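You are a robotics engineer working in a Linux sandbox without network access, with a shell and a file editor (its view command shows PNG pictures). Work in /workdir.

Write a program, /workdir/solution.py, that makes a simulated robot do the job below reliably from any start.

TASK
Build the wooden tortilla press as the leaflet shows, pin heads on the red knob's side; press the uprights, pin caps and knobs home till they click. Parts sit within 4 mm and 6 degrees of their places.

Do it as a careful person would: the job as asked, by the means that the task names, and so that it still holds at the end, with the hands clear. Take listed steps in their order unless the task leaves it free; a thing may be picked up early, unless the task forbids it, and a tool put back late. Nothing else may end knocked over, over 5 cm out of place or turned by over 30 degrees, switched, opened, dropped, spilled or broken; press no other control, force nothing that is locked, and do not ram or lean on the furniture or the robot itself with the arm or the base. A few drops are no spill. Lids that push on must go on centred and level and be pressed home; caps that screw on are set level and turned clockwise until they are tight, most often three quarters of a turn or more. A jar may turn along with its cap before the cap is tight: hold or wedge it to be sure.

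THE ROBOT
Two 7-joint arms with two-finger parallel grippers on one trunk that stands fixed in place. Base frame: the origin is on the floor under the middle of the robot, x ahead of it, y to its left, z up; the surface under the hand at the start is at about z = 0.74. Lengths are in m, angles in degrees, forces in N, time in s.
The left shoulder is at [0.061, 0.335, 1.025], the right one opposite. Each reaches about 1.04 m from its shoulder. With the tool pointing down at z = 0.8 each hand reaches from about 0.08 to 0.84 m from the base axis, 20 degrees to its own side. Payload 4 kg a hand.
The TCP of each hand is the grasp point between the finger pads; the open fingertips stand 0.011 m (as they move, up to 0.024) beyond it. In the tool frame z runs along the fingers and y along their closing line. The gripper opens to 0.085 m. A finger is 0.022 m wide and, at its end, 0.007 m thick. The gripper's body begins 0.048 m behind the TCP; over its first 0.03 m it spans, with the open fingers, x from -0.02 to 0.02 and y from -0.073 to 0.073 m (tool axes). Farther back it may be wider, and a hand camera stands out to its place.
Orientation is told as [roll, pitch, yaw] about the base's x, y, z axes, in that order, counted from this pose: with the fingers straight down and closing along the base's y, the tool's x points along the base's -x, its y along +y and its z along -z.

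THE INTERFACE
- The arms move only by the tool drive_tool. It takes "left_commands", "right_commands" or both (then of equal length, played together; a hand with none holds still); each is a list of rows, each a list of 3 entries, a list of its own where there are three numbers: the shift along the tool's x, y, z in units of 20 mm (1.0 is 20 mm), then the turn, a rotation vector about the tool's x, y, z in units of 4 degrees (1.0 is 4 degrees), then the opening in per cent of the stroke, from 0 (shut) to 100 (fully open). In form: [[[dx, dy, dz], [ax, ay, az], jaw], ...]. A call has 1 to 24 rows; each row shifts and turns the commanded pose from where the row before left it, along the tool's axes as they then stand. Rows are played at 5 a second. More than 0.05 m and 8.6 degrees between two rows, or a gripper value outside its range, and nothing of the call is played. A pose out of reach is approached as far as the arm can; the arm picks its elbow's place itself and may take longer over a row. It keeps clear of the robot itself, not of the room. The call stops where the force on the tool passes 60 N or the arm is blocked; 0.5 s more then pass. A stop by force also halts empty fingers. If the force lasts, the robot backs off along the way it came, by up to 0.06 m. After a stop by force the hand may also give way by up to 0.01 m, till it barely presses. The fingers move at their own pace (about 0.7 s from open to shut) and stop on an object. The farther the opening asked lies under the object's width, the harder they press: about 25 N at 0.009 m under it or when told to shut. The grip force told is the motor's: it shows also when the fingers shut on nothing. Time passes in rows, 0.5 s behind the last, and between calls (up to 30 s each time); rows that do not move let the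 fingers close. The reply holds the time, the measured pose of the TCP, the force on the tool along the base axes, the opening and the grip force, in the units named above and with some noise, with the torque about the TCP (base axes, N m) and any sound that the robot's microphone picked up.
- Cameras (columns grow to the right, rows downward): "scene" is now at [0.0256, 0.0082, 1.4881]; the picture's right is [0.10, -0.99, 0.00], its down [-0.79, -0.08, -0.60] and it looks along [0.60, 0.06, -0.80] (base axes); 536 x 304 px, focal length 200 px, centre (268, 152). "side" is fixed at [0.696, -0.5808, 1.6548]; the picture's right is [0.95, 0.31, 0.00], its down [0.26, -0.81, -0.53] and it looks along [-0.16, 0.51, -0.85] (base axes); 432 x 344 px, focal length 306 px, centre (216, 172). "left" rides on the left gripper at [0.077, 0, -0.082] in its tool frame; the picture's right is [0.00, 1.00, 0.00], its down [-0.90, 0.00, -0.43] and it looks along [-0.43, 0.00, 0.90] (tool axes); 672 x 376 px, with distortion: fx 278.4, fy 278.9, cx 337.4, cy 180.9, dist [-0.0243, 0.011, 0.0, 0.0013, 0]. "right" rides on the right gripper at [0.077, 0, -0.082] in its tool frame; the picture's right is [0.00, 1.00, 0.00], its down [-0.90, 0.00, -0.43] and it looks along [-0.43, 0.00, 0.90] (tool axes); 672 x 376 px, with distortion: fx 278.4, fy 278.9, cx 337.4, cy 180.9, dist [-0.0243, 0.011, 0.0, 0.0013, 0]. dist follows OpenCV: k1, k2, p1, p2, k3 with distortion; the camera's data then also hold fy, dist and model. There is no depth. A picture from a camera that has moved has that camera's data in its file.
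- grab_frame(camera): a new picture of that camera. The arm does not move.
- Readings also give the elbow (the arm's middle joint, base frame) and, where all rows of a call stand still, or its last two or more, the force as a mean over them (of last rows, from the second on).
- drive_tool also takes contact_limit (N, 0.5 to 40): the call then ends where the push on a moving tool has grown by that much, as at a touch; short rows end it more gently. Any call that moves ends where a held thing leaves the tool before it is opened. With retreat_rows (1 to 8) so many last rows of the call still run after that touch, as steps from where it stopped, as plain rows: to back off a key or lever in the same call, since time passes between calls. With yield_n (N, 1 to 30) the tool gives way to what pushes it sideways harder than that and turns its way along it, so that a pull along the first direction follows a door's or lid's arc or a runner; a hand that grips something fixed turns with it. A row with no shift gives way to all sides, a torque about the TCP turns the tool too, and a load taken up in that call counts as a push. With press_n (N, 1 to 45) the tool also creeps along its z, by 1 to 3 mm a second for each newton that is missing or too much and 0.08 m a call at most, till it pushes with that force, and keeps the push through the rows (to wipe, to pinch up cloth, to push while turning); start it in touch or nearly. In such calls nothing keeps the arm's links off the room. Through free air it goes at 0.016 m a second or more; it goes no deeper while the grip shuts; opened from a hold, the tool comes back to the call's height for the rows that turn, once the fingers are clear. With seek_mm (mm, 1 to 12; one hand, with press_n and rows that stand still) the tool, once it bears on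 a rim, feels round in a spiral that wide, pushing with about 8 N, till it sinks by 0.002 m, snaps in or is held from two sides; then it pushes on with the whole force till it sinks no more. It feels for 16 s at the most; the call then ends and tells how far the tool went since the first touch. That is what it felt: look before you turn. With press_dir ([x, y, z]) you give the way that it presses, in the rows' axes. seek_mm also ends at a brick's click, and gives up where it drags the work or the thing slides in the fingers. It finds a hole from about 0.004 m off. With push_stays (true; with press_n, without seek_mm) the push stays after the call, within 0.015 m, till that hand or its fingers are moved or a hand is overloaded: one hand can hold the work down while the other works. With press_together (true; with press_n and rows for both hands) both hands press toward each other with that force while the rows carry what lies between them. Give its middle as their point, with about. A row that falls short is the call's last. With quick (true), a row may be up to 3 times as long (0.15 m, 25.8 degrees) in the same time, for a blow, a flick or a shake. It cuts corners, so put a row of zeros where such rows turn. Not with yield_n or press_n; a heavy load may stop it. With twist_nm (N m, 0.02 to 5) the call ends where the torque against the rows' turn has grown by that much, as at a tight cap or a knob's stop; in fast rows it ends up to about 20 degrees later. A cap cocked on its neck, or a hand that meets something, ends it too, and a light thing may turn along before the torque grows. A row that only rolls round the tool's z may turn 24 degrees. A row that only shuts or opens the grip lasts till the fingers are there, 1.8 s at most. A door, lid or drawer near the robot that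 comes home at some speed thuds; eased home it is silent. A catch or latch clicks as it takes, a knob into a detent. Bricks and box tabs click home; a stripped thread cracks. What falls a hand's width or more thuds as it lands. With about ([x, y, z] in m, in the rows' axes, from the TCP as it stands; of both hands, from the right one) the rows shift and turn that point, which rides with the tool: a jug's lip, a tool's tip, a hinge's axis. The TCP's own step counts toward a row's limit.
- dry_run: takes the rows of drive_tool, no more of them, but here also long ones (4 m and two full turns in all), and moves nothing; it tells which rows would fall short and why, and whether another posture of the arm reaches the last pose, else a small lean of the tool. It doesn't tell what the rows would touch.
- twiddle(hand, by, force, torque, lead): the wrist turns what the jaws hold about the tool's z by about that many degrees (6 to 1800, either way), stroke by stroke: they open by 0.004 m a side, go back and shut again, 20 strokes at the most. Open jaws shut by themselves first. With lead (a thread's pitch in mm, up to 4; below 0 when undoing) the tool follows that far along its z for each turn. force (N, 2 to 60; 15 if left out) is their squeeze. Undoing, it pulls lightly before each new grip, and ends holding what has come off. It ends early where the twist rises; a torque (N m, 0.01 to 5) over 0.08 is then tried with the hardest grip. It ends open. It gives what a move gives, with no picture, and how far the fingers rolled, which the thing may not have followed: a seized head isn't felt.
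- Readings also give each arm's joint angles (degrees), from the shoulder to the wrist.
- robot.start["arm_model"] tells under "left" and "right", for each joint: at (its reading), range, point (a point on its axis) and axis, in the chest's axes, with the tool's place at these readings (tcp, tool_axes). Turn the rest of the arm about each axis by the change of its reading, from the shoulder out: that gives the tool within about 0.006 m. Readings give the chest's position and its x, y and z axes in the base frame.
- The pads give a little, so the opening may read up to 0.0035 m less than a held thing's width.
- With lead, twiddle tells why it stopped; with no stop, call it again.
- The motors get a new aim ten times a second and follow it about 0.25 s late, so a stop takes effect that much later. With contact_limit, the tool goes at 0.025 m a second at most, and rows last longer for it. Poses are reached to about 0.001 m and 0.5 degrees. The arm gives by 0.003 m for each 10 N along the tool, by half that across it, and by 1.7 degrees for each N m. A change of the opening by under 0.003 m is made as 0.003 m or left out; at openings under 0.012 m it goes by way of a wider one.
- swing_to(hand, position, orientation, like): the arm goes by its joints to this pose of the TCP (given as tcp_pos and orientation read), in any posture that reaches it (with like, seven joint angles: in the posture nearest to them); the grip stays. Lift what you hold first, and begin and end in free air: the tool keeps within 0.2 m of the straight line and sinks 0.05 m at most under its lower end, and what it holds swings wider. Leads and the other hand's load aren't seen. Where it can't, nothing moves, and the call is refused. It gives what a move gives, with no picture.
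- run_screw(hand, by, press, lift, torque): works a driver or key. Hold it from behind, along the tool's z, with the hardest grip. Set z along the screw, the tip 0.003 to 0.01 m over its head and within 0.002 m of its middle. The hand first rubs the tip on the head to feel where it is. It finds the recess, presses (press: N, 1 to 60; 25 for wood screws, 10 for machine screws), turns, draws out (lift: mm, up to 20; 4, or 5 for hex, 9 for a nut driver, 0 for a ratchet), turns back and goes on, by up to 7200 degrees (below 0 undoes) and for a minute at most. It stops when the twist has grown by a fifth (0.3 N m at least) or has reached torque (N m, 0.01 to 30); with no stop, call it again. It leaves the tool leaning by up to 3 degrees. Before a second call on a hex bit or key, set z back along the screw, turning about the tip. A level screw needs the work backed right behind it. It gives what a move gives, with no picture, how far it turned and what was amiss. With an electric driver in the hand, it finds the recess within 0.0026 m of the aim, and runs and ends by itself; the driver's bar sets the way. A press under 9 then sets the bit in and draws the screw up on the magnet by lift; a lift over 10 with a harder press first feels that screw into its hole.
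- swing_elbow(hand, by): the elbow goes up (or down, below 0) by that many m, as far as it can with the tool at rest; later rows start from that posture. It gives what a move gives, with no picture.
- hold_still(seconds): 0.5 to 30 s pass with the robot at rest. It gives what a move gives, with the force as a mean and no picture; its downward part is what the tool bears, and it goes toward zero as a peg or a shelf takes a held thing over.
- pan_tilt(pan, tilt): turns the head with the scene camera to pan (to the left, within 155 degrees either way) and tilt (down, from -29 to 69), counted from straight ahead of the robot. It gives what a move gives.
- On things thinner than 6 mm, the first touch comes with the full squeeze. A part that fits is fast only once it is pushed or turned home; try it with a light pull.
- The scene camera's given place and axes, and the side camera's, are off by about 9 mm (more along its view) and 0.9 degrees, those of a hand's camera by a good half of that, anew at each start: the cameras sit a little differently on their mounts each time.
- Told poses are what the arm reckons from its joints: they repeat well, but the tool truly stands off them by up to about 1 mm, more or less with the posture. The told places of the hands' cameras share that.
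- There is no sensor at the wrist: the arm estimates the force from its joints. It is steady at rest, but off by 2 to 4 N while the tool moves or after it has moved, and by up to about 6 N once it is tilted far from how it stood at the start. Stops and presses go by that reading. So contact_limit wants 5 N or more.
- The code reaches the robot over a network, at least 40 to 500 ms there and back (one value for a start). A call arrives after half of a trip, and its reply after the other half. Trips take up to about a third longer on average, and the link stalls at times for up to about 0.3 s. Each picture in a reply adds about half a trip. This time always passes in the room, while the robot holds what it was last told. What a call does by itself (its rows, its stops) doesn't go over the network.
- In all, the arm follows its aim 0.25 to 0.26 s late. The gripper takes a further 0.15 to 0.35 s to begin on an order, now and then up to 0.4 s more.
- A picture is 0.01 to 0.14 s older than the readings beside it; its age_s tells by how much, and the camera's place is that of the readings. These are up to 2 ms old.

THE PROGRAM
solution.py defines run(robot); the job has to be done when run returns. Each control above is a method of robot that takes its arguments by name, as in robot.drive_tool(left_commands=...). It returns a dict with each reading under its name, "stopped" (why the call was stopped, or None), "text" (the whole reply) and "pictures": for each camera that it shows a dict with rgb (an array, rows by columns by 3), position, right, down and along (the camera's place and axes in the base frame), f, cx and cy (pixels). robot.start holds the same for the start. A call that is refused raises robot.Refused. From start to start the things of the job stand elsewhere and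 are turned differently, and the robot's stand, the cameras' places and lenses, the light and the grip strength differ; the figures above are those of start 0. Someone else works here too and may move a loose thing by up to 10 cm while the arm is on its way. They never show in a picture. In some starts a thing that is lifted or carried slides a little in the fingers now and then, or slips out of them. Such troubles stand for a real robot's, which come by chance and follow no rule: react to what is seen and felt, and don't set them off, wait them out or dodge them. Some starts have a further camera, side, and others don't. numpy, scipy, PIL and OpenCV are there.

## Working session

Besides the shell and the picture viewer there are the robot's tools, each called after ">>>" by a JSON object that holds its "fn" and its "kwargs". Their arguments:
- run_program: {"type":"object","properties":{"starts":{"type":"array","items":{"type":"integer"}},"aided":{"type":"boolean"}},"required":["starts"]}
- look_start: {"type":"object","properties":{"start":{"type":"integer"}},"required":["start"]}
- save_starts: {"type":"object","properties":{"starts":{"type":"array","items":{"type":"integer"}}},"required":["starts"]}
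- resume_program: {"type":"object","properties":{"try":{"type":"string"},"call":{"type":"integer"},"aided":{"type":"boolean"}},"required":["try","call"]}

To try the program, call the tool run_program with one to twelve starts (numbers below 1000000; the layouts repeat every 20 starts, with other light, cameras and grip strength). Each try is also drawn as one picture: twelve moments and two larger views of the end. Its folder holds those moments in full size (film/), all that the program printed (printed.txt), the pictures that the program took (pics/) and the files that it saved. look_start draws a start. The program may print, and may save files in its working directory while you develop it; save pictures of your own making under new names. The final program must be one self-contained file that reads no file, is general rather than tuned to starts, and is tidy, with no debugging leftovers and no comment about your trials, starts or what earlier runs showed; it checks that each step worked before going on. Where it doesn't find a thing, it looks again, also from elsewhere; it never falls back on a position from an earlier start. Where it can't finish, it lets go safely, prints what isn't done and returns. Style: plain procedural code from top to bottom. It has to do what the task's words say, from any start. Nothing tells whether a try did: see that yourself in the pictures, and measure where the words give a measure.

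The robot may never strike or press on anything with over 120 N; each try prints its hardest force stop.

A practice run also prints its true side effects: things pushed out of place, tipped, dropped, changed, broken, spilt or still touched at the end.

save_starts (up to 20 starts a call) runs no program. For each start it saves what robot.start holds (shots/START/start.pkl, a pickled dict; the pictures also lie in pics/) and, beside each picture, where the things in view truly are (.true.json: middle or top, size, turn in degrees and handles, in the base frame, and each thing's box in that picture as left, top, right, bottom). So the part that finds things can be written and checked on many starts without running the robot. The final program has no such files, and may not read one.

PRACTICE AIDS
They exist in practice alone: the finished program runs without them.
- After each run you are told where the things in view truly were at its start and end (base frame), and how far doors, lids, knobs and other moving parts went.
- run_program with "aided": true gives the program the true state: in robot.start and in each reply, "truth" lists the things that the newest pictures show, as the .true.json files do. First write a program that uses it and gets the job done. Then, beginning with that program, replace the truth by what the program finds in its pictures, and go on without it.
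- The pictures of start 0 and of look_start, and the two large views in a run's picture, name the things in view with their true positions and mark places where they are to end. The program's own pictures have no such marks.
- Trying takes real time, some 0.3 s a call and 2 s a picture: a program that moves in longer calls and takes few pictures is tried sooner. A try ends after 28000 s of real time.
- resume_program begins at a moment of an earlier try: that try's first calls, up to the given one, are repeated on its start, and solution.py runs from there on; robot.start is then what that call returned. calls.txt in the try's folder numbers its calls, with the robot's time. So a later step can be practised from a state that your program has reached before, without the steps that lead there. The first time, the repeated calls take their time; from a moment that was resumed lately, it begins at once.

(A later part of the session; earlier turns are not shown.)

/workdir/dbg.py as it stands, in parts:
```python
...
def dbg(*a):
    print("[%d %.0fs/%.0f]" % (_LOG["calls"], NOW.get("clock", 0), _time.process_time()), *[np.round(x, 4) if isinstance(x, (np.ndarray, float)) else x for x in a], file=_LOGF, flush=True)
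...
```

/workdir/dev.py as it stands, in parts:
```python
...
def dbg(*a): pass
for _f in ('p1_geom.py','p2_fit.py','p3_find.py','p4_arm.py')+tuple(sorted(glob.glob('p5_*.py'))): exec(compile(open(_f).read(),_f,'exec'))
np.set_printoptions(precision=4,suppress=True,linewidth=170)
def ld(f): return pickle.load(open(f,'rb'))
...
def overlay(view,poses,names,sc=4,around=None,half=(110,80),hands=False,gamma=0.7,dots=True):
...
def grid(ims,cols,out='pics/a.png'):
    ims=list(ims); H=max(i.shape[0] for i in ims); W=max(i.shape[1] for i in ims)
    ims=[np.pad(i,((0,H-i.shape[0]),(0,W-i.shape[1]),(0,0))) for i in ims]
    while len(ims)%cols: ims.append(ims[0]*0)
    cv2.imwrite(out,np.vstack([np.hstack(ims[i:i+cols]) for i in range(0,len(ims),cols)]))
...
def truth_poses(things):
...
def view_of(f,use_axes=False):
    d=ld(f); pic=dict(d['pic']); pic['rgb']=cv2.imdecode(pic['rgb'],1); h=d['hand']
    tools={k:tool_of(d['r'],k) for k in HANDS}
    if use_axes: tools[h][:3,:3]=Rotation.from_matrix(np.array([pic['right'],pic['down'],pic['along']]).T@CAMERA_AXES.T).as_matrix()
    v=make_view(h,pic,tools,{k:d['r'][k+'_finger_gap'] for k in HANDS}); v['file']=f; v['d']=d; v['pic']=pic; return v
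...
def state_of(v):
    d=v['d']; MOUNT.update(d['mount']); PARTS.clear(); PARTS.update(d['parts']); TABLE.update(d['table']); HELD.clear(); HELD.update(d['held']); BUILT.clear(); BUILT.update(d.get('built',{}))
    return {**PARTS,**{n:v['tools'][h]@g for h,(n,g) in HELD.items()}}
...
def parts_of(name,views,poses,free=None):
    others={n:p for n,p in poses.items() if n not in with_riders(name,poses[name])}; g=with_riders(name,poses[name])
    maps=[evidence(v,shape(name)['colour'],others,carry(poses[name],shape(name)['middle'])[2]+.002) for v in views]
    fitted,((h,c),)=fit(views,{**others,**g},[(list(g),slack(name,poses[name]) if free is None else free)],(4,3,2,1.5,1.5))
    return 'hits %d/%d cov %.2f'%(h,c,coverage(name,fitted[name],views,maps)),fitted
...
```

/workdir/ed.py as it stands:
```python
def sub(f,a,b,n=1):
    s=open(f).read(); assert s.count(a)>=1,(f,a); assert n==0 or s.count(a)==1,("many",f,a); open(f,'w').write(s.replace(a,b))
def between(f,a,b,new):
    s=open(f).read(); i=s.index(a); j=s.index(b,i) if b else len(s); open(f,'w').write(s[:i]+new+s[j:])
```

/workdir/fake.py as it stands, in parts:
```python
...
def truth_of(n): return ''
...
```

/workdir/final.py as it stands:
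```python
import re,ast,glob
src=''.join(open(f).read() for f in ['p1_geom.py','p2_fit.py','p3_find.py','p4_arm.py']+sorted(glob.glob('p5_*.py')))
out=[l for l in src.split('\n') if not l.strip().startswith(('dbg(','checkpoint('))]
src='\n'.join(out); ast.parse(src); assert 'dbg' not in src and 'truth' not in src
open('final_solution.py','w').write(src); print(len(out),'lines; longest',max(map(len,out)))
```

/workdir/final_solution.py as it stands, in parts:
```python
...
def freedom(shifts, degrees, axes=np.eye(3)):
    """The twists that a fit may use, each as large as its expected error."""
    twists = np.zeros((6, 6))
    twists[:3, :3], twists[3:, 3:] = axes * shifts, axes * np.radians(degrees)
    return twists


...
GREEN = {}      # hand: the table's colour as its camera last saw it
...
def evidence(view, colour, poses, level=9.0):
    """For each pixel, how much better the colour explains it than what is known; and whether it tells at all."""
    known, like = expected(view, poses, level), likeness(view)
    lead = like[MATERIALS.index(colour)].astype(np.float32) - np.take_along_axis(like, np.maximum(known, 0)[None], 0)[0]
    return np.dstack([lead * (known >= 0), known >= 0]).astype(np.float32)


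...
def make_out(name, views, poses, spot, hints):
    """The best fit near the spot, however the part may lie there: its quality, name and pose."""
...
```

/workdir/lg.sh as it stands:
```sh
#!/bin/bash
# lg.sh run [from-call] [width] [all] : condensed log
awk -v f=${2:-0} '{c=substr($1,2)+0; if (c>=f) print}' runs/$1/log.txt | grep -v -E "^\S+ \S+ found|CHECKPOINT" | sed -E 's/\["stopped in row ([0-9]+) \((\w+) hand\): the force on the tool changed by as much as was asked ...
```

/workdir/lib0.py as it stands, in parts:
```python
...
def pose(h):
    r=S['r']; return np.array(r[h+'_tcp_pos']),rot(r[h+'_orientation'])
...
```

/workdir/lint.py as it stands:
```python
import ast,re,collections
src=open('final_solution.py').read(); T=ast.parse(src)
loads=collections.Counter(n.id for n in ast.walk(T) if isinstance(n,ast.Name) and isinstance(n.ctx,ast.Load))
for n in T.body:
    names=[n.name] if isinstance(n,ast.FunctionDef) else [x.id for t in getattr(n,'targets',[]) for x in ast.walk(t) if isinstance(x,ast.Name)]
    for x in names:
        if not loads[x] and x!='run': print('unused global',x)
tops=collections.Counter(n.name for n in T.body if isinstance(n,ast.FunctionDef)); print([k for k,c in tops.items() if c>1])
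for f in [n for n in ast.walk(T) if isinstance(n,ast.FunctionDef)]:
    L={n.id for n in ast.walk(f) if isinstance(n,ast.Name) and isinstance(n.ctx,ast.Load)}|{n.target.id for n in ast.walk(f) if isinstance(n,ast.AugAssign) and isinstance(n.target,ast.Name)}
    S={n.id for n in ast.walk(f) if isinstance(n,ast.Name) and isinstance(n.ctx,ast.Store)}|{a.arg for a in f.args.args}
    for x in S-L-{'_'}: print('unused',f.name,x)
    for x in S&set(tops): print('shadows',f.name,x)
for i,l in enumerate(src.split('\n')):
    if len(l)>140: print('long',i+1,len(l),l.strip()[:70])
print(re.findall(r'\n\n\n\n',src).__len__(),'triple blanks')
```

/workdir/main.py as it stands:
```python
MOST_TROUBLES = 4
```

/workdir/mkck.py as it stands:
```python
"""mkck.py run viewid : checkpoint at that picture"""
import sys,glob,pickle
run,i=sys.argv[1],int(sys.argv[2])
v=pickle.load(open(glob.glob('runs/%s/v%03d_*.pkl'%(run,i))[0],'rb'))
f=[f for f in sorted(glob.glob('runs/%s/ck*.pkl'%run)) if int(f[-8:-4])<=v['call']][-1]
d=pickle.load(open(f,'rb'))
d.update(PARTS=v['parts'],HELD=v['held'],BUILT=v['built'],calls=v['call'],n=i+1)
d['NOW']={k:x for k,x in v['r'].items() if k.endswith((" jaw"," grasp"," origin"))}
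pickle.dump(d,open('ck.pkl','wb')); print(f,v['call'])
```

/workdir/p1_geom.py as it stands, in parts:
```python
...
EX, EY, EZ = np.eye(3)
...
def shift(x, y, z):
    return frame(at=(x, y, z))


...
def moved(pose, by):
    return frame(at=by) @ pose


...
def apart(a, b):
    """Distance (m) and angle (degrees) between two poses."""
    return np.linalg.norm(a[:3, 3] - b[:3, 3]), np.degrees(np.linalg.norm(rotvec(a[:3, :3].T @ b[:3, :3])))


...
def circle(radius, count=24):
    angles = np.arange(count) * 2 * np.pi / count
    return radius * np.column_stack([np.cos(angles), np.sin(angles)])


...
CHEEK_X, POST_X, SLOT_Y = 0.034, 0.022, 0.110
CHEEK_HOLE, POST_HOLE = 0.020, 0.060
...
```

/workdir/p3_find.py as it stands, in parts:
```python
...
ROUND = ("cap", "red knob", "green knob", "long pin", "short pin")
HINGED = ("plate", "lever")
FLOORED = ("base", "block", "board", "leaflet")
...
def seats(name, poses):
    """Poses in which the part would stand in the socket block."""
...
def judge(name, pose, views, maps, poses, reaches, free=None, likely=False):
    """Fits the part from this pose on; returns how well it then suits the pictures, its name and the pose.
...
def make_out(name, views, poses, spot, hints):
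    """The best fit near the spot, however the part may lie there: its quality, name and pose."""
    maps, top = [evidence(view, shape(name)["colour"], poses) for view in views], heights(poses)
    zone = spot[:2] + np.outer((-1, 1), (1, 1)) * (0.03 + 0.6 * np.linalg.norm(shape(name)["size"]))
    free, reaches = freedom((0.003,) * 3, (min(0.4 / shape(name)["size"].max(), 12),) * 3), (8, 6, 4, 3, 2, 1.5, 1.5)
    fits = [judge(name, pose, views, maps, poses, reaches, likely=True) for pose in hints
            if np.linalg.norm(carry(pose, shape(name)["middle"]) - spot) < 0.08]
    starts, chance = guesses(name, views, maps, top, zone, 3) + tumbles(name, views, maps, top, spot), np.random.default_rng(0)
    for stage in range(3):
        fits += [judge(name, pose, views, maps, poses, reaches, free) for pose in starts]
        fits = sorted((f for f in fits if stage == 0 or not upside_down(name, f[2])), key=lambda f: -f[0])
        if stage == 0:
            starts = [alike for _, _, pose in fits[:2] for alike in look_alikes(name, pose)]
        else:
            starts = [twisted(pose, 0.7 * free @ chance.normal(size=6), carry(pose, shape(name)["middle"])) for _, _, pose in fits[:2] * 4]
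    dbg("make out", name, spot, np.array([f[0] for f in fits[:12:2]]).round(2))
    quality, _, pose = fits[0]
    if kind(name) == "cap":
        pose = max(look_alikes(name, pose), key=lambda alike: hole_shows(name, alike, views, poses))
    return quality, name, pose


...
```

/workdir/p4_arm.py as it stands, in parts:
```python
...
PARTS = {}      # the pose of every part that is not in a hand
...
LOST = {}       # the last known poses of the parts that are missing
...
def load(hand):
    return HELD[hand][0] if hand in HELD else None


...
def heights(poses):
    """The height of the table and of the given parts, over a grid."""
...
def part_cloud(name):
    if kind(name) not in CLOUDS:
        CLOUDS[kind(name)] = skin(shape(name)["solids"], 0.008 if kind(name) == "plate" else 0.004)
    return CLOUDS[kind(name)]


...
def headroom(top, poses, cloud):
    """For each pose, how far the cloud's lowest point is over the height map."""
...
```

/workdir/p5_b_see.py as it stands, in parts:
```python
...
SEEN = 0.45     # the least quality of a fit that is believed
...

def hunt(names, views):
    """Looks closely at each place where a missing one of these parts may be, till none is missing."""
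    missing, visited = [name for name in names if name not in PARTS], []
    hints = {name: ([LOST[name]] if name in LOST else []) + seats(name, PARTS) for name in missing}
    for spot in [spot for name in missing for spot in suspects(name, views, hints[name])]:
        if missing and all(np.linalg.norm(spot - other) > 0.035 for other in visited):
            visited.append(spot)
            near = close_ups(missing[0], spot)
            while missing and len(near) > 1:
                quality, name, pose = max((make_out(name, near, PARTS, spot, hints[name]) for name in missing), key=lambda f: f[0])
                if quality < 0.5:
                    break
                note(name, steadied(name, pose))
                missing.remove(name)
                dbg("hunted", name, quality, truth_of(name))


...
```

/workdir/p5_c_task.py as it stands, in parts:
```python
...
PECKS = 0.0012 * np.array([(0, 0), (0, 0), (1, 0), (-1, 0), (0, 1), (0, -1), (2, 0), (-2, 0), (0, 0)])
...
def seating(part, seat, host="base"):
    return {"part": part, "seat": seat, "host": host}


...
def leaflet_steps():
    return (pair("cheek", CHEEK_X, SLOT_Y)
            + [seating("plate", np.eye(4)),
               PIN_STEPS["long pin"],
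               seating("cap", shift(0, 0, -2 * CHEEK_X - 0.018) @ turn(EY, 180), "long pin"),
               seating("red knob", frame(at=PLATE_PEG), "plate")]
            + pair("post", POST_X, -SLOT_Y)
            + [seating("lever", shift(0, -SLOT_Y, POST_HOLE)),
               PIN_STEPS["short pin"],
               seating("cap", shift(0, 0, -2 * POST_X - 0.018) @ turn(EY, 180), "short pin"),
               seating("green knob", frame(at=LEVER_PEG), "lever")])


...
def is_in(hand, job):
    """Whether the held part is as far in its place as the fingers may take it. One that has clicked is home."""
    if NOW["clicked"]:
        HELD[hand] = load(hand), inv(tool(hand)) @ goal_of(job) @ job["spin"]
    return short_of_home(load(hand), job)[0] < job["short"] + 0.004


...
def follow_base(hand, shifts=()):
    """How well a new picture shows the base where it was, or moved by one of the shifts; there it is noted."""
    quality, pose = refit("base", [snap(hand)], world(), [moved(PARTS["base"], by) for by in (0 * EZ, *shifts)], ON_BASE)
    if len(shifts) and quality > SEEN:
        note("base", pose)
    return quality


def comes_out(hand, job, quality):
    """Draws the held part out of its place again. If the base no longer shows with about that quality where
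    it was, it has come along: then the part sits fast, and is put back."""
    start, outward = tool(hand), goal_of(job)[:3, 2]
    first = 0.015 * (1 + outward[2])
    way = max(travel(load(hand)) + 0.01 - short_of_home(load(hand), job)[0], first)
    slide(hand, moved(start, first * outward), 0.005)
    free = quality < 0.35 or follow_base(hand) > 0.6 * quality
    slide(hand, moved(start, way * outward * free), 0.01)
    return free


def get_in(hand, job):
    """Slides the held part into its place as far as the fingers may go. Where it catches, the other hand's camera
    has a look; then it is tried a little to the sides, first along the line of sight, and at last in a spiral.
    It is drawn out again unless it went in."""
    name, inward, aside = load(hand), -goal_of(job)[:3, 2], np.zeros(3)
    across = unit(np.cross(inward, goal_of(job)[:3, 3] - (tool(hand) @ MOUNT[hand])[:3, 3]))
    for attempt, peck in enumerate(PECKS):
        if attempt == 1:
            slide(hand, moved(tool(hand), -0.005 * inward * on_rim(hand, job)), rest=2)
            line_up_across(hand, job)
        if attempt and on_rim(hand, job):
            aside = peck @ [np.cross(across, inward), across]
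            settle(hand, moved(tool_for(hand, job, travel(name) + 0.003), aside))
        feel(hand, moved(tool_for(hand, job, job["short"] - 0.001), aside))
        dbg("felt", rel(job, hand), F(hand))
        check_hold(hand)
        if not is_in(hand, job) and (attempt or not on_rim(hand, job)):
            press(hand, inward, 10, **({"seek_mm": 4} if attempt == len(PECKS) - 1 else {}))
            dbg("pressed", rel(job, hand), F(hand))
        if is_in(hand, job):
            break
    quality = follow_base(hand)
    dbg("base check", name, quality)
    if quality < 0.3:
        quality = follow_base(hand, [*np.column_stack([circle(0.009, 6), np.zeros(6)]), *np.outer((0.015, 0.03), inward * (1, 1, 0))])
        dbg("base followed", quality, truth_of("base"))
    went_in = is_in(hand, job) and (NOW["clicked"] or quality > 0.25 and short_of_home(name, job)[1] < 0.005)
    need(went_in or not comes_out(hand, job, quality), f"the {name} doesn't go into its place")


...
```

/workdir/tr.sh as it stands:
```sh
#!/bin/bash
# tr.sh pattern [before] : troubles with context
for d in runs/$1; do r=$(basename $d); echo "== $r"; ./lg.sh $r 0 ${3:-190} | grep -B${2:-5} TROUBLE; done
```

```bash
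cd /workdir; ./lg.sh 034_start82 0 200 | grep -E "STEP|TROUBLE|snap|sits|pushed|felt|pressed|base foll|across|now" | head -70; ./tr.sh 034_start80 8 200; ./tr.sh 034_start72 8 200
```

```text
[71 123s/38] STEP 0 cheek
[157 265s/45] felt [0.4 0.6 1.5] [-0.2 -0.4] [0.9 -1.2 2.5]
[160 268s/46] {'press_n': 36} ['heard: snap']
[160 268s/46] pressed home [-0.6 0.3 -1.9] [1.1 -0.3] [-10.4 -6.8 35.9]
[165 275s/46] sits cheek 2 [-0. -0. -0.2] [-0. -0.] cheek 2 err [0.2 0.8 -0.4] tilt 0/0
[165 275s/46] STEP 1 cheek
[233 363s/51] felt [0.3 0.6 1.2] [-0.2 -0. ] [-0.2 -0.9 4.2]
[236 366s/52] {'press_n': 36} ['heard: snap']
[236 366s/52] pressed home [-0.6 0.4 -1.5] [0.6 -0.1] [-12.4 -5.9 36. ]
[241 372s/52] sits cheek 1 [0.4 0.4 1.4] [-0.1 0. ] cheek 1 err [-0.3 0.4 0.3] tilt 0/0
[241 372s/52] STEP 2 plate
[273 420s/54] felt [0.6 -0.8 0.1] [-0.2 -0. 0.1] [-1.2 -0.5 -1.7]
[280 427s/55] sits plate [0.2 0.4 0.1] [-0.2 -0. 0.2] plate err [-0.1 -0.5 0.2] tilt 0/0
[280 427s/55] STEP 3 long pin
[313 475s/57] felt [0.7 -0.1 11.8] [-0.1 0.2] [0.4 -0.4 0. ]
[321 483s/58] sits long pin [0. 0.5 12. ] [0. 0.] long pin err [0.1 0.6 -0.5] tilt 90/90
[332 495s/58] pushed [0. 0. -0.8] [-0. 0.] [0. -2.2 0.4]
[337 500s/59] sits long pin [-0.1 0.2 -0.1] [0. 0.] long pin err [-0.2 0.7 -0.3] tilt 90/91
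[337 500s/59] STEP 4 cap
[372 558s/66] pushed [0. 0. -0.4] [-0. -0.] [0.4 -2.4 1.7]
[386 572s/67] felt [0.1 -0.4 2.5] [-0.1 -0.2] [0. 0.7 -1.7]
[389 576s/67] {} ['heard: snap']
[398 586s/68] sits cap 1 [-1.3 0.9 1.1] [-0.2 -0.2] cap 1 err [0.5 -0.2 -0.2] tilt 89/91
[398 586s/68] STEP 5 red knob
[430 626s/70] felt [0.4 -0.2 10.6] [-0.2 0.2] [-0.5 -0.8 0.2]
[440 640s/72] across red knob [56. 93. 253. 324.] [-0.2 -0.2 -0.1] [-0. 0.2 -0.1] [0.4 0. ] 67
[440 640s/72] now [-0.1 0.1 16.2] [0.1 -0.1] plate err [0.1 0.9 0.1] tilt 0/0 red knob err [0.4 1.2 0. ] tilt 0/1
[442 644s/72] felt [0.3 -0.4 10.9] [0. 0.] [-0.2 0.2 0.4]
[443 646s/72] pressed [0.2 -0. 11.1] [0.1 -0.1] [-2.2 -1.3 9.6]
[447 651s/72] felt [0.9 0.1 2.5] [0.2 0.4] [-1.9 -0.8 6.3]
[450 654s/72] {'press_n': 36} ['heard: snap']
[450 654s/72] pressed home [0.1 0. -8.1] [0.1 -0.5] [-11.4 -5.8 36.4]
[455 661s/73] sits red knob [0.5 -0.7 1.1] [0.1 -0.5] red knob err [0.2 1.2 -0.2] tilt 0/0
[455 661s/73] STEP 6 post
[488 714s/80] TROUBLE the post 1 isn't where it was 
[537 780s/89] STEP 6 post
[566 818s/91] felt [-0.5 0.8 17.9] [0.2 -0.2] [-0.8 -2. -0.2]
[576 831s/94] across post 1 [189. 214. 360. 455.] [0.6 0.1 -0.9] [0.3 0.5 0.2] [0.2 0.1] 90
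[576 831s/94] now [-1.8 0.8 23. ] [0.7 -0.4] base err [-0. -1.5 0.9] tilt 0/0 post 1 err [-0.7 -0.2 1. ] tilt 0/1
[580 838s/94] felt [0.2 -0.3 17.5] [0.2 0.1] [-1.1 -0.9 -0.6]
[581 840s/94] pressed [-0. -0.4 1. ] [-0.3 0. ] [-1.6 0.4 10.7]
[584 843s/94] {'press_n': 36} ['heard: snap']
[584 843s/94] pressed home [2.4 0.2 -7.2] [-1.6 -0.8] [-9.6 6.9 36.6]
[589 850s/94] sits post 1 [1.1 0.2 -0.2] [-1.6 -0.5] post 1 err [-0.4 -0.9 0.7] tilt 1/0
[589 850s/94] STEP 7 post
[660 949s/103] felt [-0.4 0.2 0.9] [-0.1 0.2] [-0.6 -0.4 3.7]
[663 953s/104] {'press_n': 36} ['heard: snap']
[663 953s/104] pressed home [-2.8 -0.2 -22.8] [0.7 0.2] [-2.4 0.9 21. ]
[668 959s/104] sits post 2 [-0.7 -0.2 -0.1] [0.7 0.1] post 2 err [-0.3 1.1 0.5] tilt 0/0
[668 959s/104] STEP 8 lever
[698 1004s/107] felt [-0.2 0.5 1. ] [-0.3 -0.1 -0.1] [-1.3 -1.4 0.8]
[705 1011s/108] sits lever [0. 0.5 0.9] [-0.4 -0.1 -0.1] lever err [-1.2 -0.4 -0.3] tilt 0/0
[705 1011s/108] STEP 9 short pin
[734 1053s/111] felt [0.5 -0.3 10.9] [-0. -0.2] [0.3 -0.7 1.4]
[742 1062s/112] sits short pin [0.5 -0.1 11.5] [0. -0.] short pin err [-0.4 1.4 0.5] tilt 90/90
[753 1074s/112] pushed [0. -0. 0.1] [-0. 0.] [-0.6 -3.6 0.3]
[758 1079s/113] sits short pin [0.6 -0. -0.1] [0. -0.] short pin err [0.3 2.4 0.4] tilt 90/90
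[758 1079s/113] STEP 10 cap
[792 1130s/116] pushed [0. -0. 0.6] [0. 0.] [0. -3. 0.1]
[806 1145s/117] felt [0.7 0.4 11.5] [-0.3 -0.1] [-2. 0.8 0.7]
[813 1152s/117] felt [1.1 0.5 10.1] [-0.2 -0.1] [-2.9 -0.9 0.3]
[814 1154s/117] pressed [1. 0.8 5.5] [-0.1 -0.4] [-2.5 9.5 0.8]
[818 1160s/117] {} ['heard: snap']
[827 1172s/118] sits cap 2 [-1.1 1.1 -2. ] [-0.4 -0.5] cap 2 err [-0.2 -3.4 -0.7] tilt 89/90
[827 1172s/118] STEP 11 green knob
[861 1215s/120] felt [-0.6 0.2 2.5] [0.1 -0.2] [0. -0.3 2.6]
[864 1218s/121] {'press_n': 36} ['heard: snap']
[864 1218s/121] pressed home [-2.5 2. -11.4] [0.9 -0.6] [-6. -2.8 33.6]
[869 1225s/121] sits green knob [0.6 -0.4 1. ] [0. -0.] green knob err [-0.1 0.8 -0.5] tilt 0/0
== 034_start80
[461 766s/77] STEP 7 post
[461 766s/78] drag post 2 [0.0217 0.0125 0. ]
[463 772s/79] poke post 2 right 0 0.1715
[469 780s/79] {'contact_limit': 5} [touch 3]
[475 788s/82] take post 2 right cost 2.0542 lean 90 0 open 0.05 True
[500 824s/84] take post 2 right cost 0.5761 lean 38 52 open 0.05 False
[515 844s/85] grip post 2 0.5932 [-0.3 0.2 0.6] [0. -0.2 0.1]
[524 864s/88] bring post 2 inf 0.036 39
[524 864s/88] TROUBLE the post 2 can't go to its place in this grip 
== 034_start72
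[0 0s/1] start
[31 46s/4] confirm block 0.5662 [0.2 0. ]
[66 122s/26] confirm base 0.4886 [0. 0.]
[66 122s/43] TROUBLE the base isn't where it was 
```

```bash
cd /workdir; cat ed.py; grep -n "def headroom" -A8 p*.py; grep -n "def heights" -A16 p*.py; cp p*.py bak/; cat > e.py <<'E'
from ed import *
sub('p3_find.py','''    """The best fit near the spot, however the part may lie there: its quality, name and pose."""''',
'''    """The best fit near the spot, however the part may lie there: its quality, name and pose.
    The plate and the lever may lie on wood, where their colour tells nothing."""''')
sub('p3_find.py','''        fits += [judge(name, pose, views, maps, poses, reaches, free) for pose in starts]''',
'''        fits += [judge(name, pose, views, maps, poses, reaches, free, name in HINGED) for pose in starts]''')
sub('p5_b_see.py','''def hunt(names, views):''','''def last_seen(name):
    """The last known pose of a missing part, and where it would have come down from there."""
    if name not in LOST:
        return []
    return [moved(LOST[name], -max(headroom(heights(PARTS), LOST[name][None], part_cloud(name))[0], 0) * EZ), LOST[name]]


def hunt(names, views):''')
sub('p5_b_see.py','''([LOST[name]] if name in LOST else []) + seats(name, PARTS)''','''last_seen(name) + seats(name, PARTS)''')
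E
python3 e.py
```

```text
def sub(f,a,b,n=1):
    s=open(f).read(); assert s.count(a)>=1,(f,a); assert n==0 or s.count(a)==1,("many",f,a); open(f,'w').write(s.replace(a,b))
def between(f,a,b,new):
    s=open(f).read(); i=s.index(a); j=s.index(b,i) if b else len(s); open(f,'w').write(s[:i]+new+s[j:])
p4_arm.py:213:def headroom(top, poses, cloud):
p4_arm.py-214-    """For each pose, how far the cloud's lowest point is over the height map."""
p4_arm.py-215-    result = np.zeros(len(poses))
p4_arm.py-216-    for k in range(0, len(poses), 200):
p4_arm.py-217-        some = poses[k:k + 200].astype(np.float32)
p4_arm.py-218-        points = (some[:, :3, :3] @ cloud.T.astype(np.float32) + some[:, :3, 3:]).transpose(0, 2, 1)
p4_arm.py-219-        result[k:k + 200] = (points[..., 2] - height_at(top, points)).min(1)
p4_arm.py-220-    return result
p4_arm.py-221-
p4_arm.py:156:def heights(poses):
p4_arm.py-157-    """The height of the table and of the given parts, over a grid."""
p4_arm.py-158-    top = np.full(MAP_CELLS, TABLE["z"], np.float32)
p4_arm.py-159-    for pose, body in placed_solids(poses, poses):
p4_arm.py-160-        cells = (carry(pose, body["corners"])[:, :2] - MAP_CORNER) / CELL
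p4_arm.py-161-        (i0, j0), (i1, j1) = np.clip([cells.min(0), cells.max(0) + 2], 0, MAP_CELLS).astype(int)
p4_arm.py-162-        x, y = np.arange(i0, i1)[:, None] * CELL + MAP_CORNER[0], np.arange(j0, j1) * CELL + MAP_CORNER[1]
p4_arm.py-163-        low, high = np.full((i1 - i0, j1 - j0), -9.0), np.full((i1 - i0, j1 - j0), 9.0)
p4_arm.py-164-        for plane in body["planes"] @ inv(pose):
p4_arm.py-165-            level = -(plane[0] * x + plane[1] * y + plane[3]) / (plane[2] if abs(plane[2]) > 1e-6 else 1e-6)
p4_arm.py-166-            low, high = (np.maximum(low, level), high) if plane[2] < -1e-6 else (low, np.minimum(high, level))
p4_arm.py-167-        top[i0:i1, j0:j1] = np.maximum(top[i0:i1, j0:j1], np.where(high >= low, high, 0))
p4_arm.py-168-    return top
p4_arm.py-169-
p4_arm.py-170-
p4_arm.py-171-def height_at(top, points):
p4_arm.py-172-    i, j = (np.clip((points[..., k] - MAP_CORNER[k]) / CELL + 0.5, 0, MAP_CELLS[k] - 1).astype(np.int32) for k in (0, 1))
```

```bash
cd /workdir; cat > e.py <<'E'
from ed import *
sub('p5_c_task.py','''def comes_out(hand, job, quality):''','''def check_base(hand, inward):
    """How well the base shows after a part was pushed at it that way. If it gave way, it is followed."""
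    quality = follow_base(hand)
    dbg("base check", quality)
    if quality < 0.3:
        quality = follow_base(hand, [*np.column_stack([circle(0.009, 6), np.zeros(6)]), *np.outer((0.015, 0.03), inward * (1, 1, 0))])
        dbg("base followed", quality, truth_of("base"))
    return quality


def comes_out(hand, job, quality):''')
between('p5_c_task.py','''        if is_in(hand, job):
            break
    quality = follow_base(hand)''','''    went_in =''','''        if is_in(hand, job) or attempt == len(PECKS) - 1:
            quality = check_base(hand, inward)
            if is_in(hand, job):
                break
''')
E
python3 e.py; grep -n "def get_in" -A30 p5_c_task.py; cat build.sh; cat runs/034_start79/calls.txt | sed -n '590,600p'
```

```text
439:def get_in(hand, job):
440-    """Slides the held part into its place as far as the fingers may go. Where it catches, the other hand's camera
441-    has a look; then it is tried a little to the sides, first along the line of sight, and at last in a spiral.
442-    It is drawn out again unless it went in."""
443-    name, inward, aside = load(hand), -goal_of(job)[:3, 2], np.zeros(3)
444-    across = unit(np.cross(inward, goal_of(job)[:3, 3] - (tool(hand) @ MOUNT[hand])[:3, 3]))
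445-    for attempt, peck in enumerate(PECKS):
446-        if attempt == 1:
447-            slide(hand, moved(tool(hand), -0.005 * inward * on_rim(hand, job)), rest=2)
448-            line_up_across(hand, job)
449-        if attempt and on_rim(hand, job):
450-            aside = peck @ [np.cross(across, inward), across]
451-            settle(hand, moved(tool_for(hand, job, travel(name) + 0.003), aside))
452-        feel(hand, moved(tool_for(hand, job, job["short"] - 0.001), aside))
453-        dbg("felt", rel(job, hand), F(hand))
454-        check_hold(hand)
455-        if not is_in(hand, job) and (attempt or not on_rim(hand, job)):
456-            press(hand, inward, 10, **({"seek_mm": 4} if attempt == len(PECKS) - 1 else {}))
457-            dbg("pressed", rel(job, hand), F(hand))
458-        if is_in(hand, job) or attempt == len(PECKS) - 1:
459-            quality = check_base(hand, inward)
460-            if is_in(hand, job):
461-                break
462-    went_in = is_in(hand, job) and (NOW["clicked"] or quality > 0.25 and short_of_home(name, job)[1] < 0.005)
463-    need(went_in or not comes_out(hand, job, quality), f"the {name} doesn't go into its place")
464-
465-
466-def leave(hand, job):
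467-    """Lets go of the part in its place, and looks how it sits there; returns its name."""
468-    outward = goal_of(job)[:3, 2]
469-    name = release(hand, job["opening"], outward * min(travel(load(hand)) + 0.005 - job["short"], 0.03) * (outward[2] < 0.5))
#!/bin/bash
# dev build: parts + dbg + given main [+ checkpoint file]
cat p1_geom.py p2_fit.py p3_find.py p4_arm.py p5_*.py dbg.py ${1:-main.py} > solution.py
if [ -n "$2" ]; then echo "_CK='$(base64 -w0 $2)'" >> solution.py; fi
python3 -c "import ast;ast.parse(open('solution.py').read())" && wc -l solution.py
590 879.2 s dry_run
591 884.5 s drive_tool
592 885.2 s drive_tool
593 885.3 s grab_frame
594 885.6 s dry_run
595 888.3 s drive_tool
596 889.0 s drive_tool
597 889.1 s grab_frame
598 889.4 s dry_run
599 891.6 s drive_tool
600 892.4 s drive_tool
```

```bash
cd /workdir; awk '$2>864 && $2<876' runs/034_start79/calls.txt; awk '$2>409 && $2<420' runs/034_start79/calls.txt; grep -c REFUSED runs/034_start79/log.txt; python3 mkck.py 034_start79 102; python3 - <<'E'
import pickle
d=pickle.load(open('/workdir/ck.pkl','rb')); print(d['HOME'],d['HELD'].keys(),d['BUILT'].keys(),d['NOW'].keys())
E
```

```text
578 864.7 s drive_tool
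579 865.8 s drive_tool
580 867.4 s drive_tool
581 868.6 s drive_tool
582 869.4 s drive_tool
583 869.4 s grab_frame
584 869.9 s dry_run
585 871.2 s drive_tool
586 873.3 s drive_tool
587 873.5 s dry_run
272 409.8 s drive_tool
273 410.6 s drive_tool
274 410.6 s grab_frame
275 412.2 s drive_tool
276 413.4 s drive_tool
277 416.3 s drive_tool
278 418.4 s drive_tool
279 419.6 s drive_tool
12
runs/034_start79/ck0576.pkl 595
['cheek 2', 'cheek 1'] dict_keys(['right']) dict_keys(['cheek 2', 'cheek 1']) dict_keys(['left jaw', 'right jaw', 'left grasp', 'right grasp', 'right origin', 'left origin'])
```

```bash
cd /workdir; ./build.sh main.py ck.pkl
```

```text
2564 solution.py
```

>>> {"fn": "resume_program", "kwargs": {"try": "034_start79", "call": 585, "aided": true}}

```text
start 79: the program ran to its end; ended at 2089 s after 881 calls; force stops 0; side effects: none; picture: runs/035_start79/film.png
truly, at the start (base frame, m): tortilla press base middle [0.589, -0.02, 0.756], turned 105.0 degrees; long pin middle [0.57, -0.338, 0.802], turned -90.0 degrees; short pin middle [0.57, -0.395, 0.79], turned -90.0 degrees; press plate middle [0.574, 0.303, 0.769], turned 95.0 degrees; press lever middle [0.574, 0.173, 0.765], turned -84.0 degrees; hinge cheek middle [0.735, -0.32, 0.749], turned 158.0 degrees; hinge cheek middle [0.699, -0.198, 0.749], turned -73.0 degrees; lever post middle [0.72, -0.255, 0.749], turned 52.0 degrees; lever post middle [0.711, -0.408, 0.749], turned 101.0 degrees; pin cap middle [0.57, -0.282, 0.776], turned -90.0 degrees; pin cap middle [0.57, -0.225, 0.776], turned -90.0 degrees; small red knob middle [0.505, -0.255, 0.782], turned -90.0 degrees; large green knob middle [0.505, -0.36, 0.786], turned -90.0 degrees; socket block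 middle [0.575, -0.31, 0.754], turned -90.0 degrees; parts board middle [0.583, 0.295, 0.743], turned -81.0 degrees
truly, at the end (base frame, m): tortilla press base middle [0.57, -0.044, 0.756], turned 108.0 degrees; long pin middle [0.464, -0.076, 0.791], turned 18.0 degrees; short pin middle [0.674, -0.008, 0.831], turned 18.0 degrees; press plate middle [0.55, -0.05, 0.795], turned 108.0 degrees; press lever middle [0.562, -0.047, 0.838], turned 108.0 degrees; hinge cheek middle [0.476, -0.11, 0.782], turned 108.0 degrees; hinge cheek middle [0.455, -0.045, 0.782], turned 108.0 degrees; lever post middle [0.667, 0.011, 0.802], turned 107.0 degrees; lever post middle [0.681, -0.03, 0.802], turned -72.0 degrees; pin cap middle [0.687, -0.047, 0.831], turned 18.0 degrees; pin cap middle [0.481, -0.127, 0.791], turned 19.0 degrees; small red knob middle [0.606, 0.03, 0.807], turned -82.0 degrees; large green knob middle [0.458, -0.081, 0.863], turned -72.0 degrees
Trouble: the plate has slipped out of the fingers
Trouble: the red knob doesn't go into its place
Trouble: the cap 2 has slipped out of the fingers
The press is built.
```

```bash
cd /workdir; ./lg.sh 035_start79 0 200 | grep -E "STEP|TROUBLE|hunted|make out|sits|felt|pressed|base foll|base check|across|now" | head -100
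```

```text
[595 870s/1] STEP 2 plate
[595 870s/2] TROUBLE the plate has slipped out of the fingers 
[645 934s/9] make out plate [0.8061 0.4934 0.752 ] [0.17 0.16 0.15 0.15 0.14 0.13]
[666 970s/14] make out plate [0.4915 -0.0178 0.784 ] [0.33 0.3 0.29 0.27 0.24 0.22]
[685 998s/18] make out plate [0.6848 0.5135 0.752 ] [0.17 0.14 0.13 0.13 0.12 0.12]
[705 1032s/23] make out plate [0.5754 -0.1206 0.784 ] [0.56 0.56 0.54 0.54 0.34 0.32]
[705 1032s/23] hunted plate 0.5625 plate err [-1.7 1.1 0.5] tilt 0/0
[705 1032s/23] STEP 2 plate
[737 1075s/25] felt [1. -0.7 -0.1] [-0.2 -0.1 -0.1] [1.2 -1.7 -3.8]
[739 1076s/25] base check 0.7595
[744 1082s/26] sits plate [0.1 -0.4 -0. ] [0.1 -0. 0.1] plate err [-1.2 0.5 -0.1] tilt 0/0
[744 1082s/26] STEP 3 long pin
[777 1131s/31] felt [0.7 0.7 17.4] [0. -0.1] [1.3 0.2 -1.9]
[778 1133s/31] pressed [0.4 1.2 1.4] [-0.1 0.3] [-1.3 4.6 -3.1]
[780 1134s/32] base check 0.467
[786 1141s/32] sits long pin [0.9 0.3 3.8] [-0.1 -0.4] long pin err [-2.1 -0.5 -0.5] tilt 89/90
[800 1157s/33] sits long pin [0.5 0. 0. ] [0. -0.] long pin err [-1.2 0.1 0.4] tilt 90/90
[800 1157s/33] STEP 4 cap
[842 1211s/38] felt [0.5 -0.3 2.8] [0.3 0.1] [1.8 -7.4 -2.2]
[844 1212s/39] base check 0.6008
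[854 1226s/39] sits cap 1 [0.4 0.6 0.5] [-0. 0.] cap 1 err [-1.4 0. -0.8] tilt 90/90
[854 1226s/39] STEP 5 red knob
[888 1270s/43] felt [-0.6 -0.4 13.8] [-0.1 -0. ] [-1.5 -1.4 0.1]
[899 1288s/45] across red knob [57. 113. 262. 432.] [5.5 0.6 -2.3] [-0. -10.9 -0.1] [0.8 0.3] 152
[899 1288s/45] now [-1.9 -0.5 20.8] [7.4 -7.7] plate err [-0.3 -1. 0.4] tilt 0/0 red knob err [0.4 1.5 0.3] tilt 10/14
[903 1294s/45] felt [-0.2 0.2 15. ] [0.2 0.2] [-0.8 -1.6 1.5]
[904 1296s/45] pressed [-0.4 0.1 15.1] [0.2 0.3] [-3.2 -0.2 10. ]
[908 1301s/45] felt [-1.6 0.5 15. ] [-0. 0.1] [-0.2 -1.6 2.3]
[909 1303s/45] pressed [-1.4 1.6 14.5] [-0.1 0.2] [-2.4 -0.2 9.9]
[913 1308s/45] felt [0.1 -0.6 14.8] [-0.1 -0.1] [-0.6 -1.2 -0.1]
[914 1310s/45] pressed [-0.2 -0.6 14.7] [-0.1 -0.1] [-3.4 0.5 9.1]
[918 1315s/45] felt [3. 3.1 10.7] [-0.5 -0.4] [-0.5 -1.2 0.1]
[919 1317s/45] pressed [2.9 3.1 10.5] [-0.4 0. ] [-4.7 0.5 11.8]
[923 1322s/45] felt [-1.4 -4.1 15.3] [0.3 0.5] [-0.9 -1.7 -0.4]
[924 1324s/45] pressed [-1.7 -4.1 15.3] [0.3 0.6] [-4.1 0. 9.6]
[928 1329s/45] felt [-1.5 1.5 7.5] [0.1 -0.2] [-0.5 -1.6 2.1]
[929 1331s/45] pressed [-1.6 1.4 7.4] [0.3 -0.1] [-1.3 -0.6 8.8]
[930 1332s/45] felt [-1.4 1.5 7.5] [-0.2 0.1] [-1.4 -1.2 2.5]
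[931 1335s/45] pressed [-1.5 1.5 7.4] [-0.2 0.2] [-3.4 0. 9.3]
[932 1336s/45] felt [-1.3 1.6 7.5] [-0.2 0.1] [-1.4 -0.9 2.1]
[933 1353s/45] pressed [-0.6 0.1 7.2] [-0.2 0.2] [-2.2 4.1 10.2]
[935 1354s/46] base check 0.2225
[937 1355s/47] base followed 0.7393 base err [0.8 0.1 -0. ] tilt 0/0
[941 1360s/47] TROUBLE the red knob doesn't go into its place 
[1016 1453s/59] make out red knob [0.4873 0.2982 0.7599] [0.88 0.84 0.83 0.83 0.82 0.82]
[1016 1453s/59] hunted red knob 0.8782 red knob err [-0.5 0.2 -0.1] tilt 0/0
[1016 1453s/59] STEP 5 red knob
[1042 1486s/63] felt [0.9 -0.4 10.2] [0.2 -0.3] [-0.8 0.4 0.7]
[1052 1501s/65] across red knob [87. 106. 288. 387.] [0. -0.1 -0.3] [0. 0.9 -0.1] [0.3 0.1] 176
[1052 1501s/65] now [0.4 -0.3 15.6] [-0.5 0.2] plate err [-0.6 -1.3 1. ] tilt 0/0 red knob err [-0.1 0.3 -0.2] tilt 0/1
[1056 1508s/65] felt [0.4 -0.6 11.2] [-0.1 -0. ] [0. -1.2 0.3]
[1057 1510s/65] pressed [0. -0.7 11.3] [-0.1 0. ] [-2.9 1.6 9.2]
[1061 1514s/65] felt [-0.6 0.7 11.9] [-0.1 -0. ] [0.4 -2. 0. ]
[1062 1517s/65] pressed [-0.9 -0.4 11.1] [0.1 0.1] [-2.1 0.8 10.5]
[1066 1522s/65] felt [0.7 -0.7 1.5] [0.3 0.2] [-1.8 -0.8 3.9]
[1068 1522s/66] base check 0.6565
[1069 1525s/66] pressed home [-0.2 -0.6 -7.6] [1.1 0. ] [-12.9 5.5 36. ]
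[1074 1531s/66] sits red knob [0.9 0. -0.1] [1.1 0. ] red knob err [-0.1 -2.1 -0.8] tilt 1/0
[1074 1531s/66] STEP 6 post
[1107 1596s/79] felt [-0.1 -0.6 0.4] [0. -0.] [-1.9 0. 1.3]
[1109 1597s/79] base check 0.5316
[1110 1599s/79] pressed home [1.4 -1.1 -8.6] [-1.6 0.4] [-9.5 -4.7 30. ]
[1115 1605s/79] sits post 2 [0.3 -0.1 -0.9] [-0.1 -0.1] post 2 err [0.3 0.7 -0.6] tilt 0/0
[1115 1605s/79] STEP 7 post
[1174 1688s/85] felt [-0.1 -0.5 2.1] [-0.1 -0. ] [-0.2 -2.8 3.2]
[1176 1689s/85] base check 0.7142
[1177 1691s/85] pressed home [-3.7 -0.8 -9.3] [1.1 0.5] [-7.7 0.5 29. ]
[1182 1698s/85] sits post 1 [-0.8 -0.2 0.4] [1.1 0.3] post 1 err [-0.3 0.8 0.8] tilt 1/0
[1182 1698s/85] STEP 8 lever
[1215 1749s/91] felt [-0.8 -0.3 0.9] [-0. 0. 0.2] [-1.4 -2.2 2.4]
[1217 1750s/91] base check 0.4281
[1222 1756s/91] sits lever [-0.1 0.3 0.1] [-0. 0. 0.1] lever err [-0.6 -0.3 0. ] tilt 0/0
[1222 1756s/91] STEP 9 short pin
[1255 1802s/94] felt [0.1 -0.1 10.6] [0.2 -0. ] [-1.1 -3.3 -1.1]
[1257 1802s/94] base check 0.7685
[1263 1810s/95] sits short pin [0.7 -0.2 10.8] [0.2 -0.1] short pin err [0.6 -0.5 0.9] tilt 90/90
[1277 1825s/96] sits short pin [0.6 -0.2 -0.2] [0. -0.] short pin err [1.1 -0.5 0.9] tilt 90/90
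[1277 1825s/96] STEP 10 cap
[1293 1851s/98] {} ['stopped in row 3 (right hand): the held thing left the tool; the commanded pose is now the measured one']
[1295 1852s/98] TROUBLE the cap 2 has slipped out of the fingers 
[1362 1942s/108] make out cap 2 [0.5735 -0.2826 0.7758] [0.76 0.76 0.76 0.75 0.74 0.74]
[1362 1942s/108] hunted cap 2 0.7647 cap 2 err [-0.3 0.8 0. ] tilt 0/0
[1362 1942s/108] STEP 9 short pin
[1378 1963s/110] sits short pin [0.3 -0.2 0.1] [0. -0.] short pin err [0.4 -0.4 -0.1] tilt 90/90
[1378 1963s/110] STEP 10 cap
[1423 2020s/113] felt [-0.4 -0.7 2.7] [0.2 0.5] [0.3 -5. -1.6]
[1425 2021s/114] base check 0.7576
[1435 2034s/114] sits cap 2 [-0.8 0.4 0.1] [-0.1 0.2] cap 2 err [0. 1.1 0.8] tilt 90/90
[1435 2034s/114] STEP 11 green knob
[1466 2074s/117] felt [-0.3 0.2 1.6] [0. 0.1] [-0.4 -0.7 4.8]
[1468 2075s/117] base check 0.6178
[1469 2077s/117] pressed home [0.8 -0.5 -10.5] [-0.6 0.4] [-1.1 -3.7 29. ]
[1474 2083s/118] sits green knob [0.2 0.1 0.9] [-0. 0.] green knob err [-0.3 0.7 1.6] tilt 0/0
```

```bash
cd /workdir; cat > q.py <<'E'
from dev import *
import dev
def dbg(*a): print(*a)
dev.dbg=dbg
for run,calls in (('034_start79',(667,706)),('035_start79',(666,705))):
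    GREEN.update(ld(sorted(glob.glob('runs/%s/ck*.pkl'%run))[0])['GREEN'])
    fs=sorted(glob.glob('runs/%s/v*.pkl'%run)); cs=[ld(f)['call'] for f in fs]
    for c in calls:
        k=max(i for i,x in enumerate(cs) if x<=c)
        near=[view_of(f,True) for f in fs[k-3:k+1]]
        W=state_of(near[-1]); T=truth_poses(near[-1]['d']['r']['truth'] + near[0]['d']['r']['truth'])
        P=T['plate']
        print(run,c,[v['file'][-16:] for v in near], parts_of('plate',near,{**W,'plate':P})[0])
        maps=[evidence(v,'wood',W) for v in near]
        print('  judge', judge('plate',P,near,maps,W,(8,6,4,3,2,1.5,1.5),freedom((0.003,)*3,(2,)*3),True)[0])
        spot=np.array({667:[0.5074,-0.0321,0.784],706:[0.5505,-0.0831,0.8654],666:[0.4915,-0.0178,0.784],705:[0.5754,-0.1206,0.784]}[c])
        q,n,p=make_out('plate',near,W,spot,[])
        print('  ',q,np.round(apart(p,P),4))
        if c==705: grid([overlay(v,{**W,'plate':p},['plate','base'],sc=1) for v in near],2)
E
python3 q.py
```

```text
034_start79 667 ['9/v113_right.pkl', '9/v114_right.pkl', '9/v115_right.pkl', '9/v116_right.pkl'] hits 1031/1372 cov 0.04
  judge 0.6586138430366282
make out plate [ 0.5074 -0.0321  0.784 ] [0.65 0.65 0.65 0.65 0.64 0.63]
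   0.6545754461302409 [0.0018 0.2987]
034_start79 706 ['9/v121_right.pkl', '9/v122_right.pkl', '9/v123_right.pkl', '9/v124_right.pkl'] hits 920/1253 cov 0.03
  judge 0.630036681392811
make out plate [ 0.5505 -0.0831  0.8654] [0.65 0.64 0.64 0.64 0.63 0.49]
   0.6512817395399502 [0.0023 0.394 ]
035_start79 666 ['9/v113_right.pkl', '9/v114_right.pkl', '9/v115_right.pkl', '9/v116_right.pkl'] hits 921/1250 cov 0.04
  judge 0.6328130464730368
make out plate [ 0.4915 -0.0178  0.784 ] [0.33 0.28 0.26 0.23 0.23 0.19]
   0.3298719699651117 [  0.0449 179.8096]
035_start79 705 ['9/v121_right.pkl', '9/v122_right.pkl', '9/v123_right.pkl', '9/v124_right.pkl'] hits 785/1219 cov 0.04
  judge 0.5371055572181392
make out plate [ 0.5754 -0.1206  0.784 ] [0.56 0.56 0.54 0.54 0.34 0.32]
   0.5624821783712972 [0.0022 0.6576]
```

View /workdir/pics/a.png

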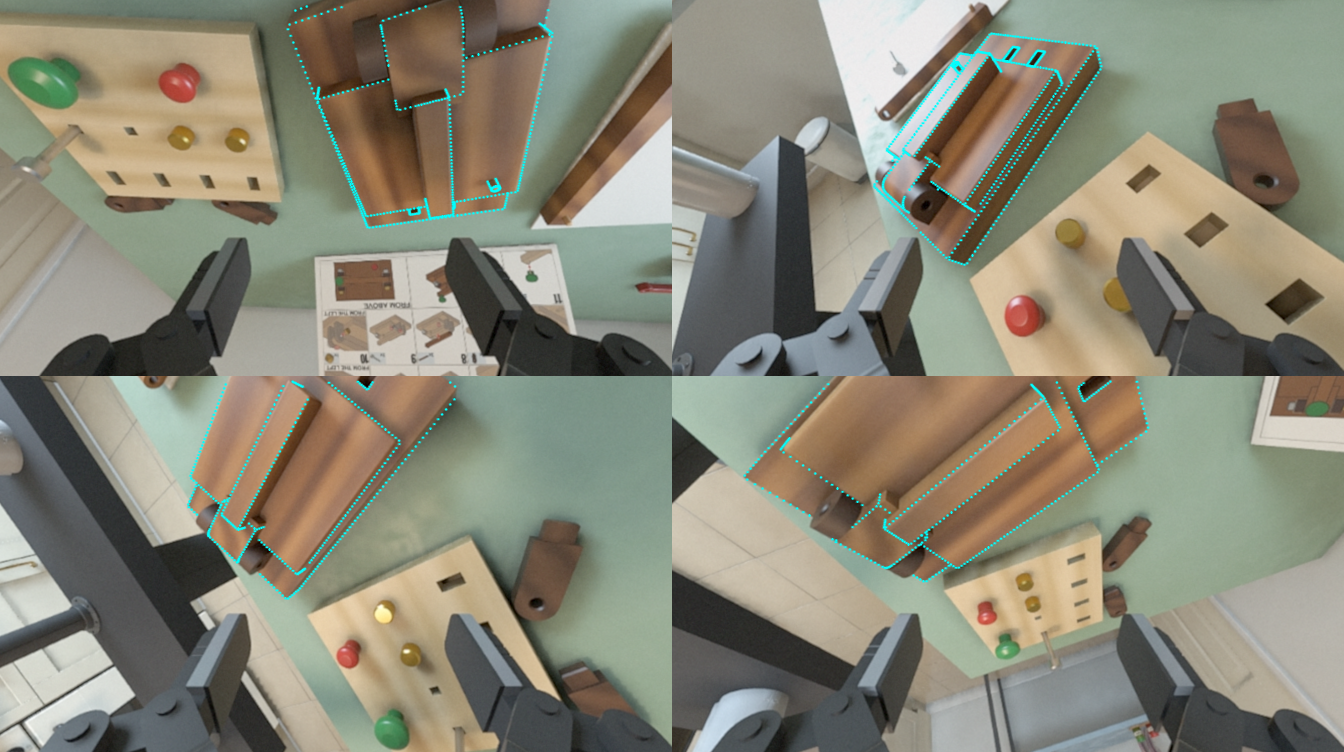

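```bash
cd /workdir; cat > e.py <<'E'
from ed import *
between('p5_b_see.py','def last_seen(name):','def hunt(names, views):','''def likely_poses(name):
    """Where a missing part may be: come down from its last known pose or still in it, in the socket block, or in its place."""
    last = [LOST[name]] if name in LOST else []
    fallen = [moved(pose, -max(headroom(heights(PARTS), pose[None], part_cloud(name))[0], 0) * EZ) for pose in last]
    return fallen + last + seats(name, PARTS) + ([PARTS["base"] @ HINGED[name]] if name in HINGED else [])


''')
sub('p5_b_see.py','last_seen(name) + seats(name, PARTS) for','likely_poses(name) for')
sub('p5_b_see.py','if quality < 0.5:','if quality < (SEEN if name in HINGED else 0.5):')
sub('p3_find.py','HINGED = ("plate", "lever")','HINGED = {"plate": np.eye(4), "lever": shift(0, -SLOT_Y, POST_HOLE)}     # with their places on the base')
sub('p5_c_task.py','seating("plate", np.eye(4))','seating("plate", HINGED["plate"])')
sub('p5_c_task.py','seating("lever", shift(0, -SLOT_Y, POST_HOLE))','seating("lever", HINGED["lever"])')
E
python3 e.py; grep -n "HINGED" p*.py | grep -v " in HINGED"; python3 final.py; python3 lint.py; ./build.sh main.py
```

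```text
p3_find.py:27:HINGED = {"plate": np.eye(4), "lever": shift(0, -SLOT_Y, POST_HOLE)}     # with their places on the base
p5_b_see.py:216:    for name in set(HINGED) & set(HOME):
p5_c_task.py:314:            + [seating("plate", HINGED["plate"]),
p5_c_task.py:319:            + [seating("lever", HINGED["lever"]),
p5_c_task.py:662:    if HOME and HOME[-1] in (*HINGED, *PIN_SHAFT) and len(BUILT) == len(HOME):
2455 lines; longest 140
[]
0 triple blanks
2563 solution.py
```

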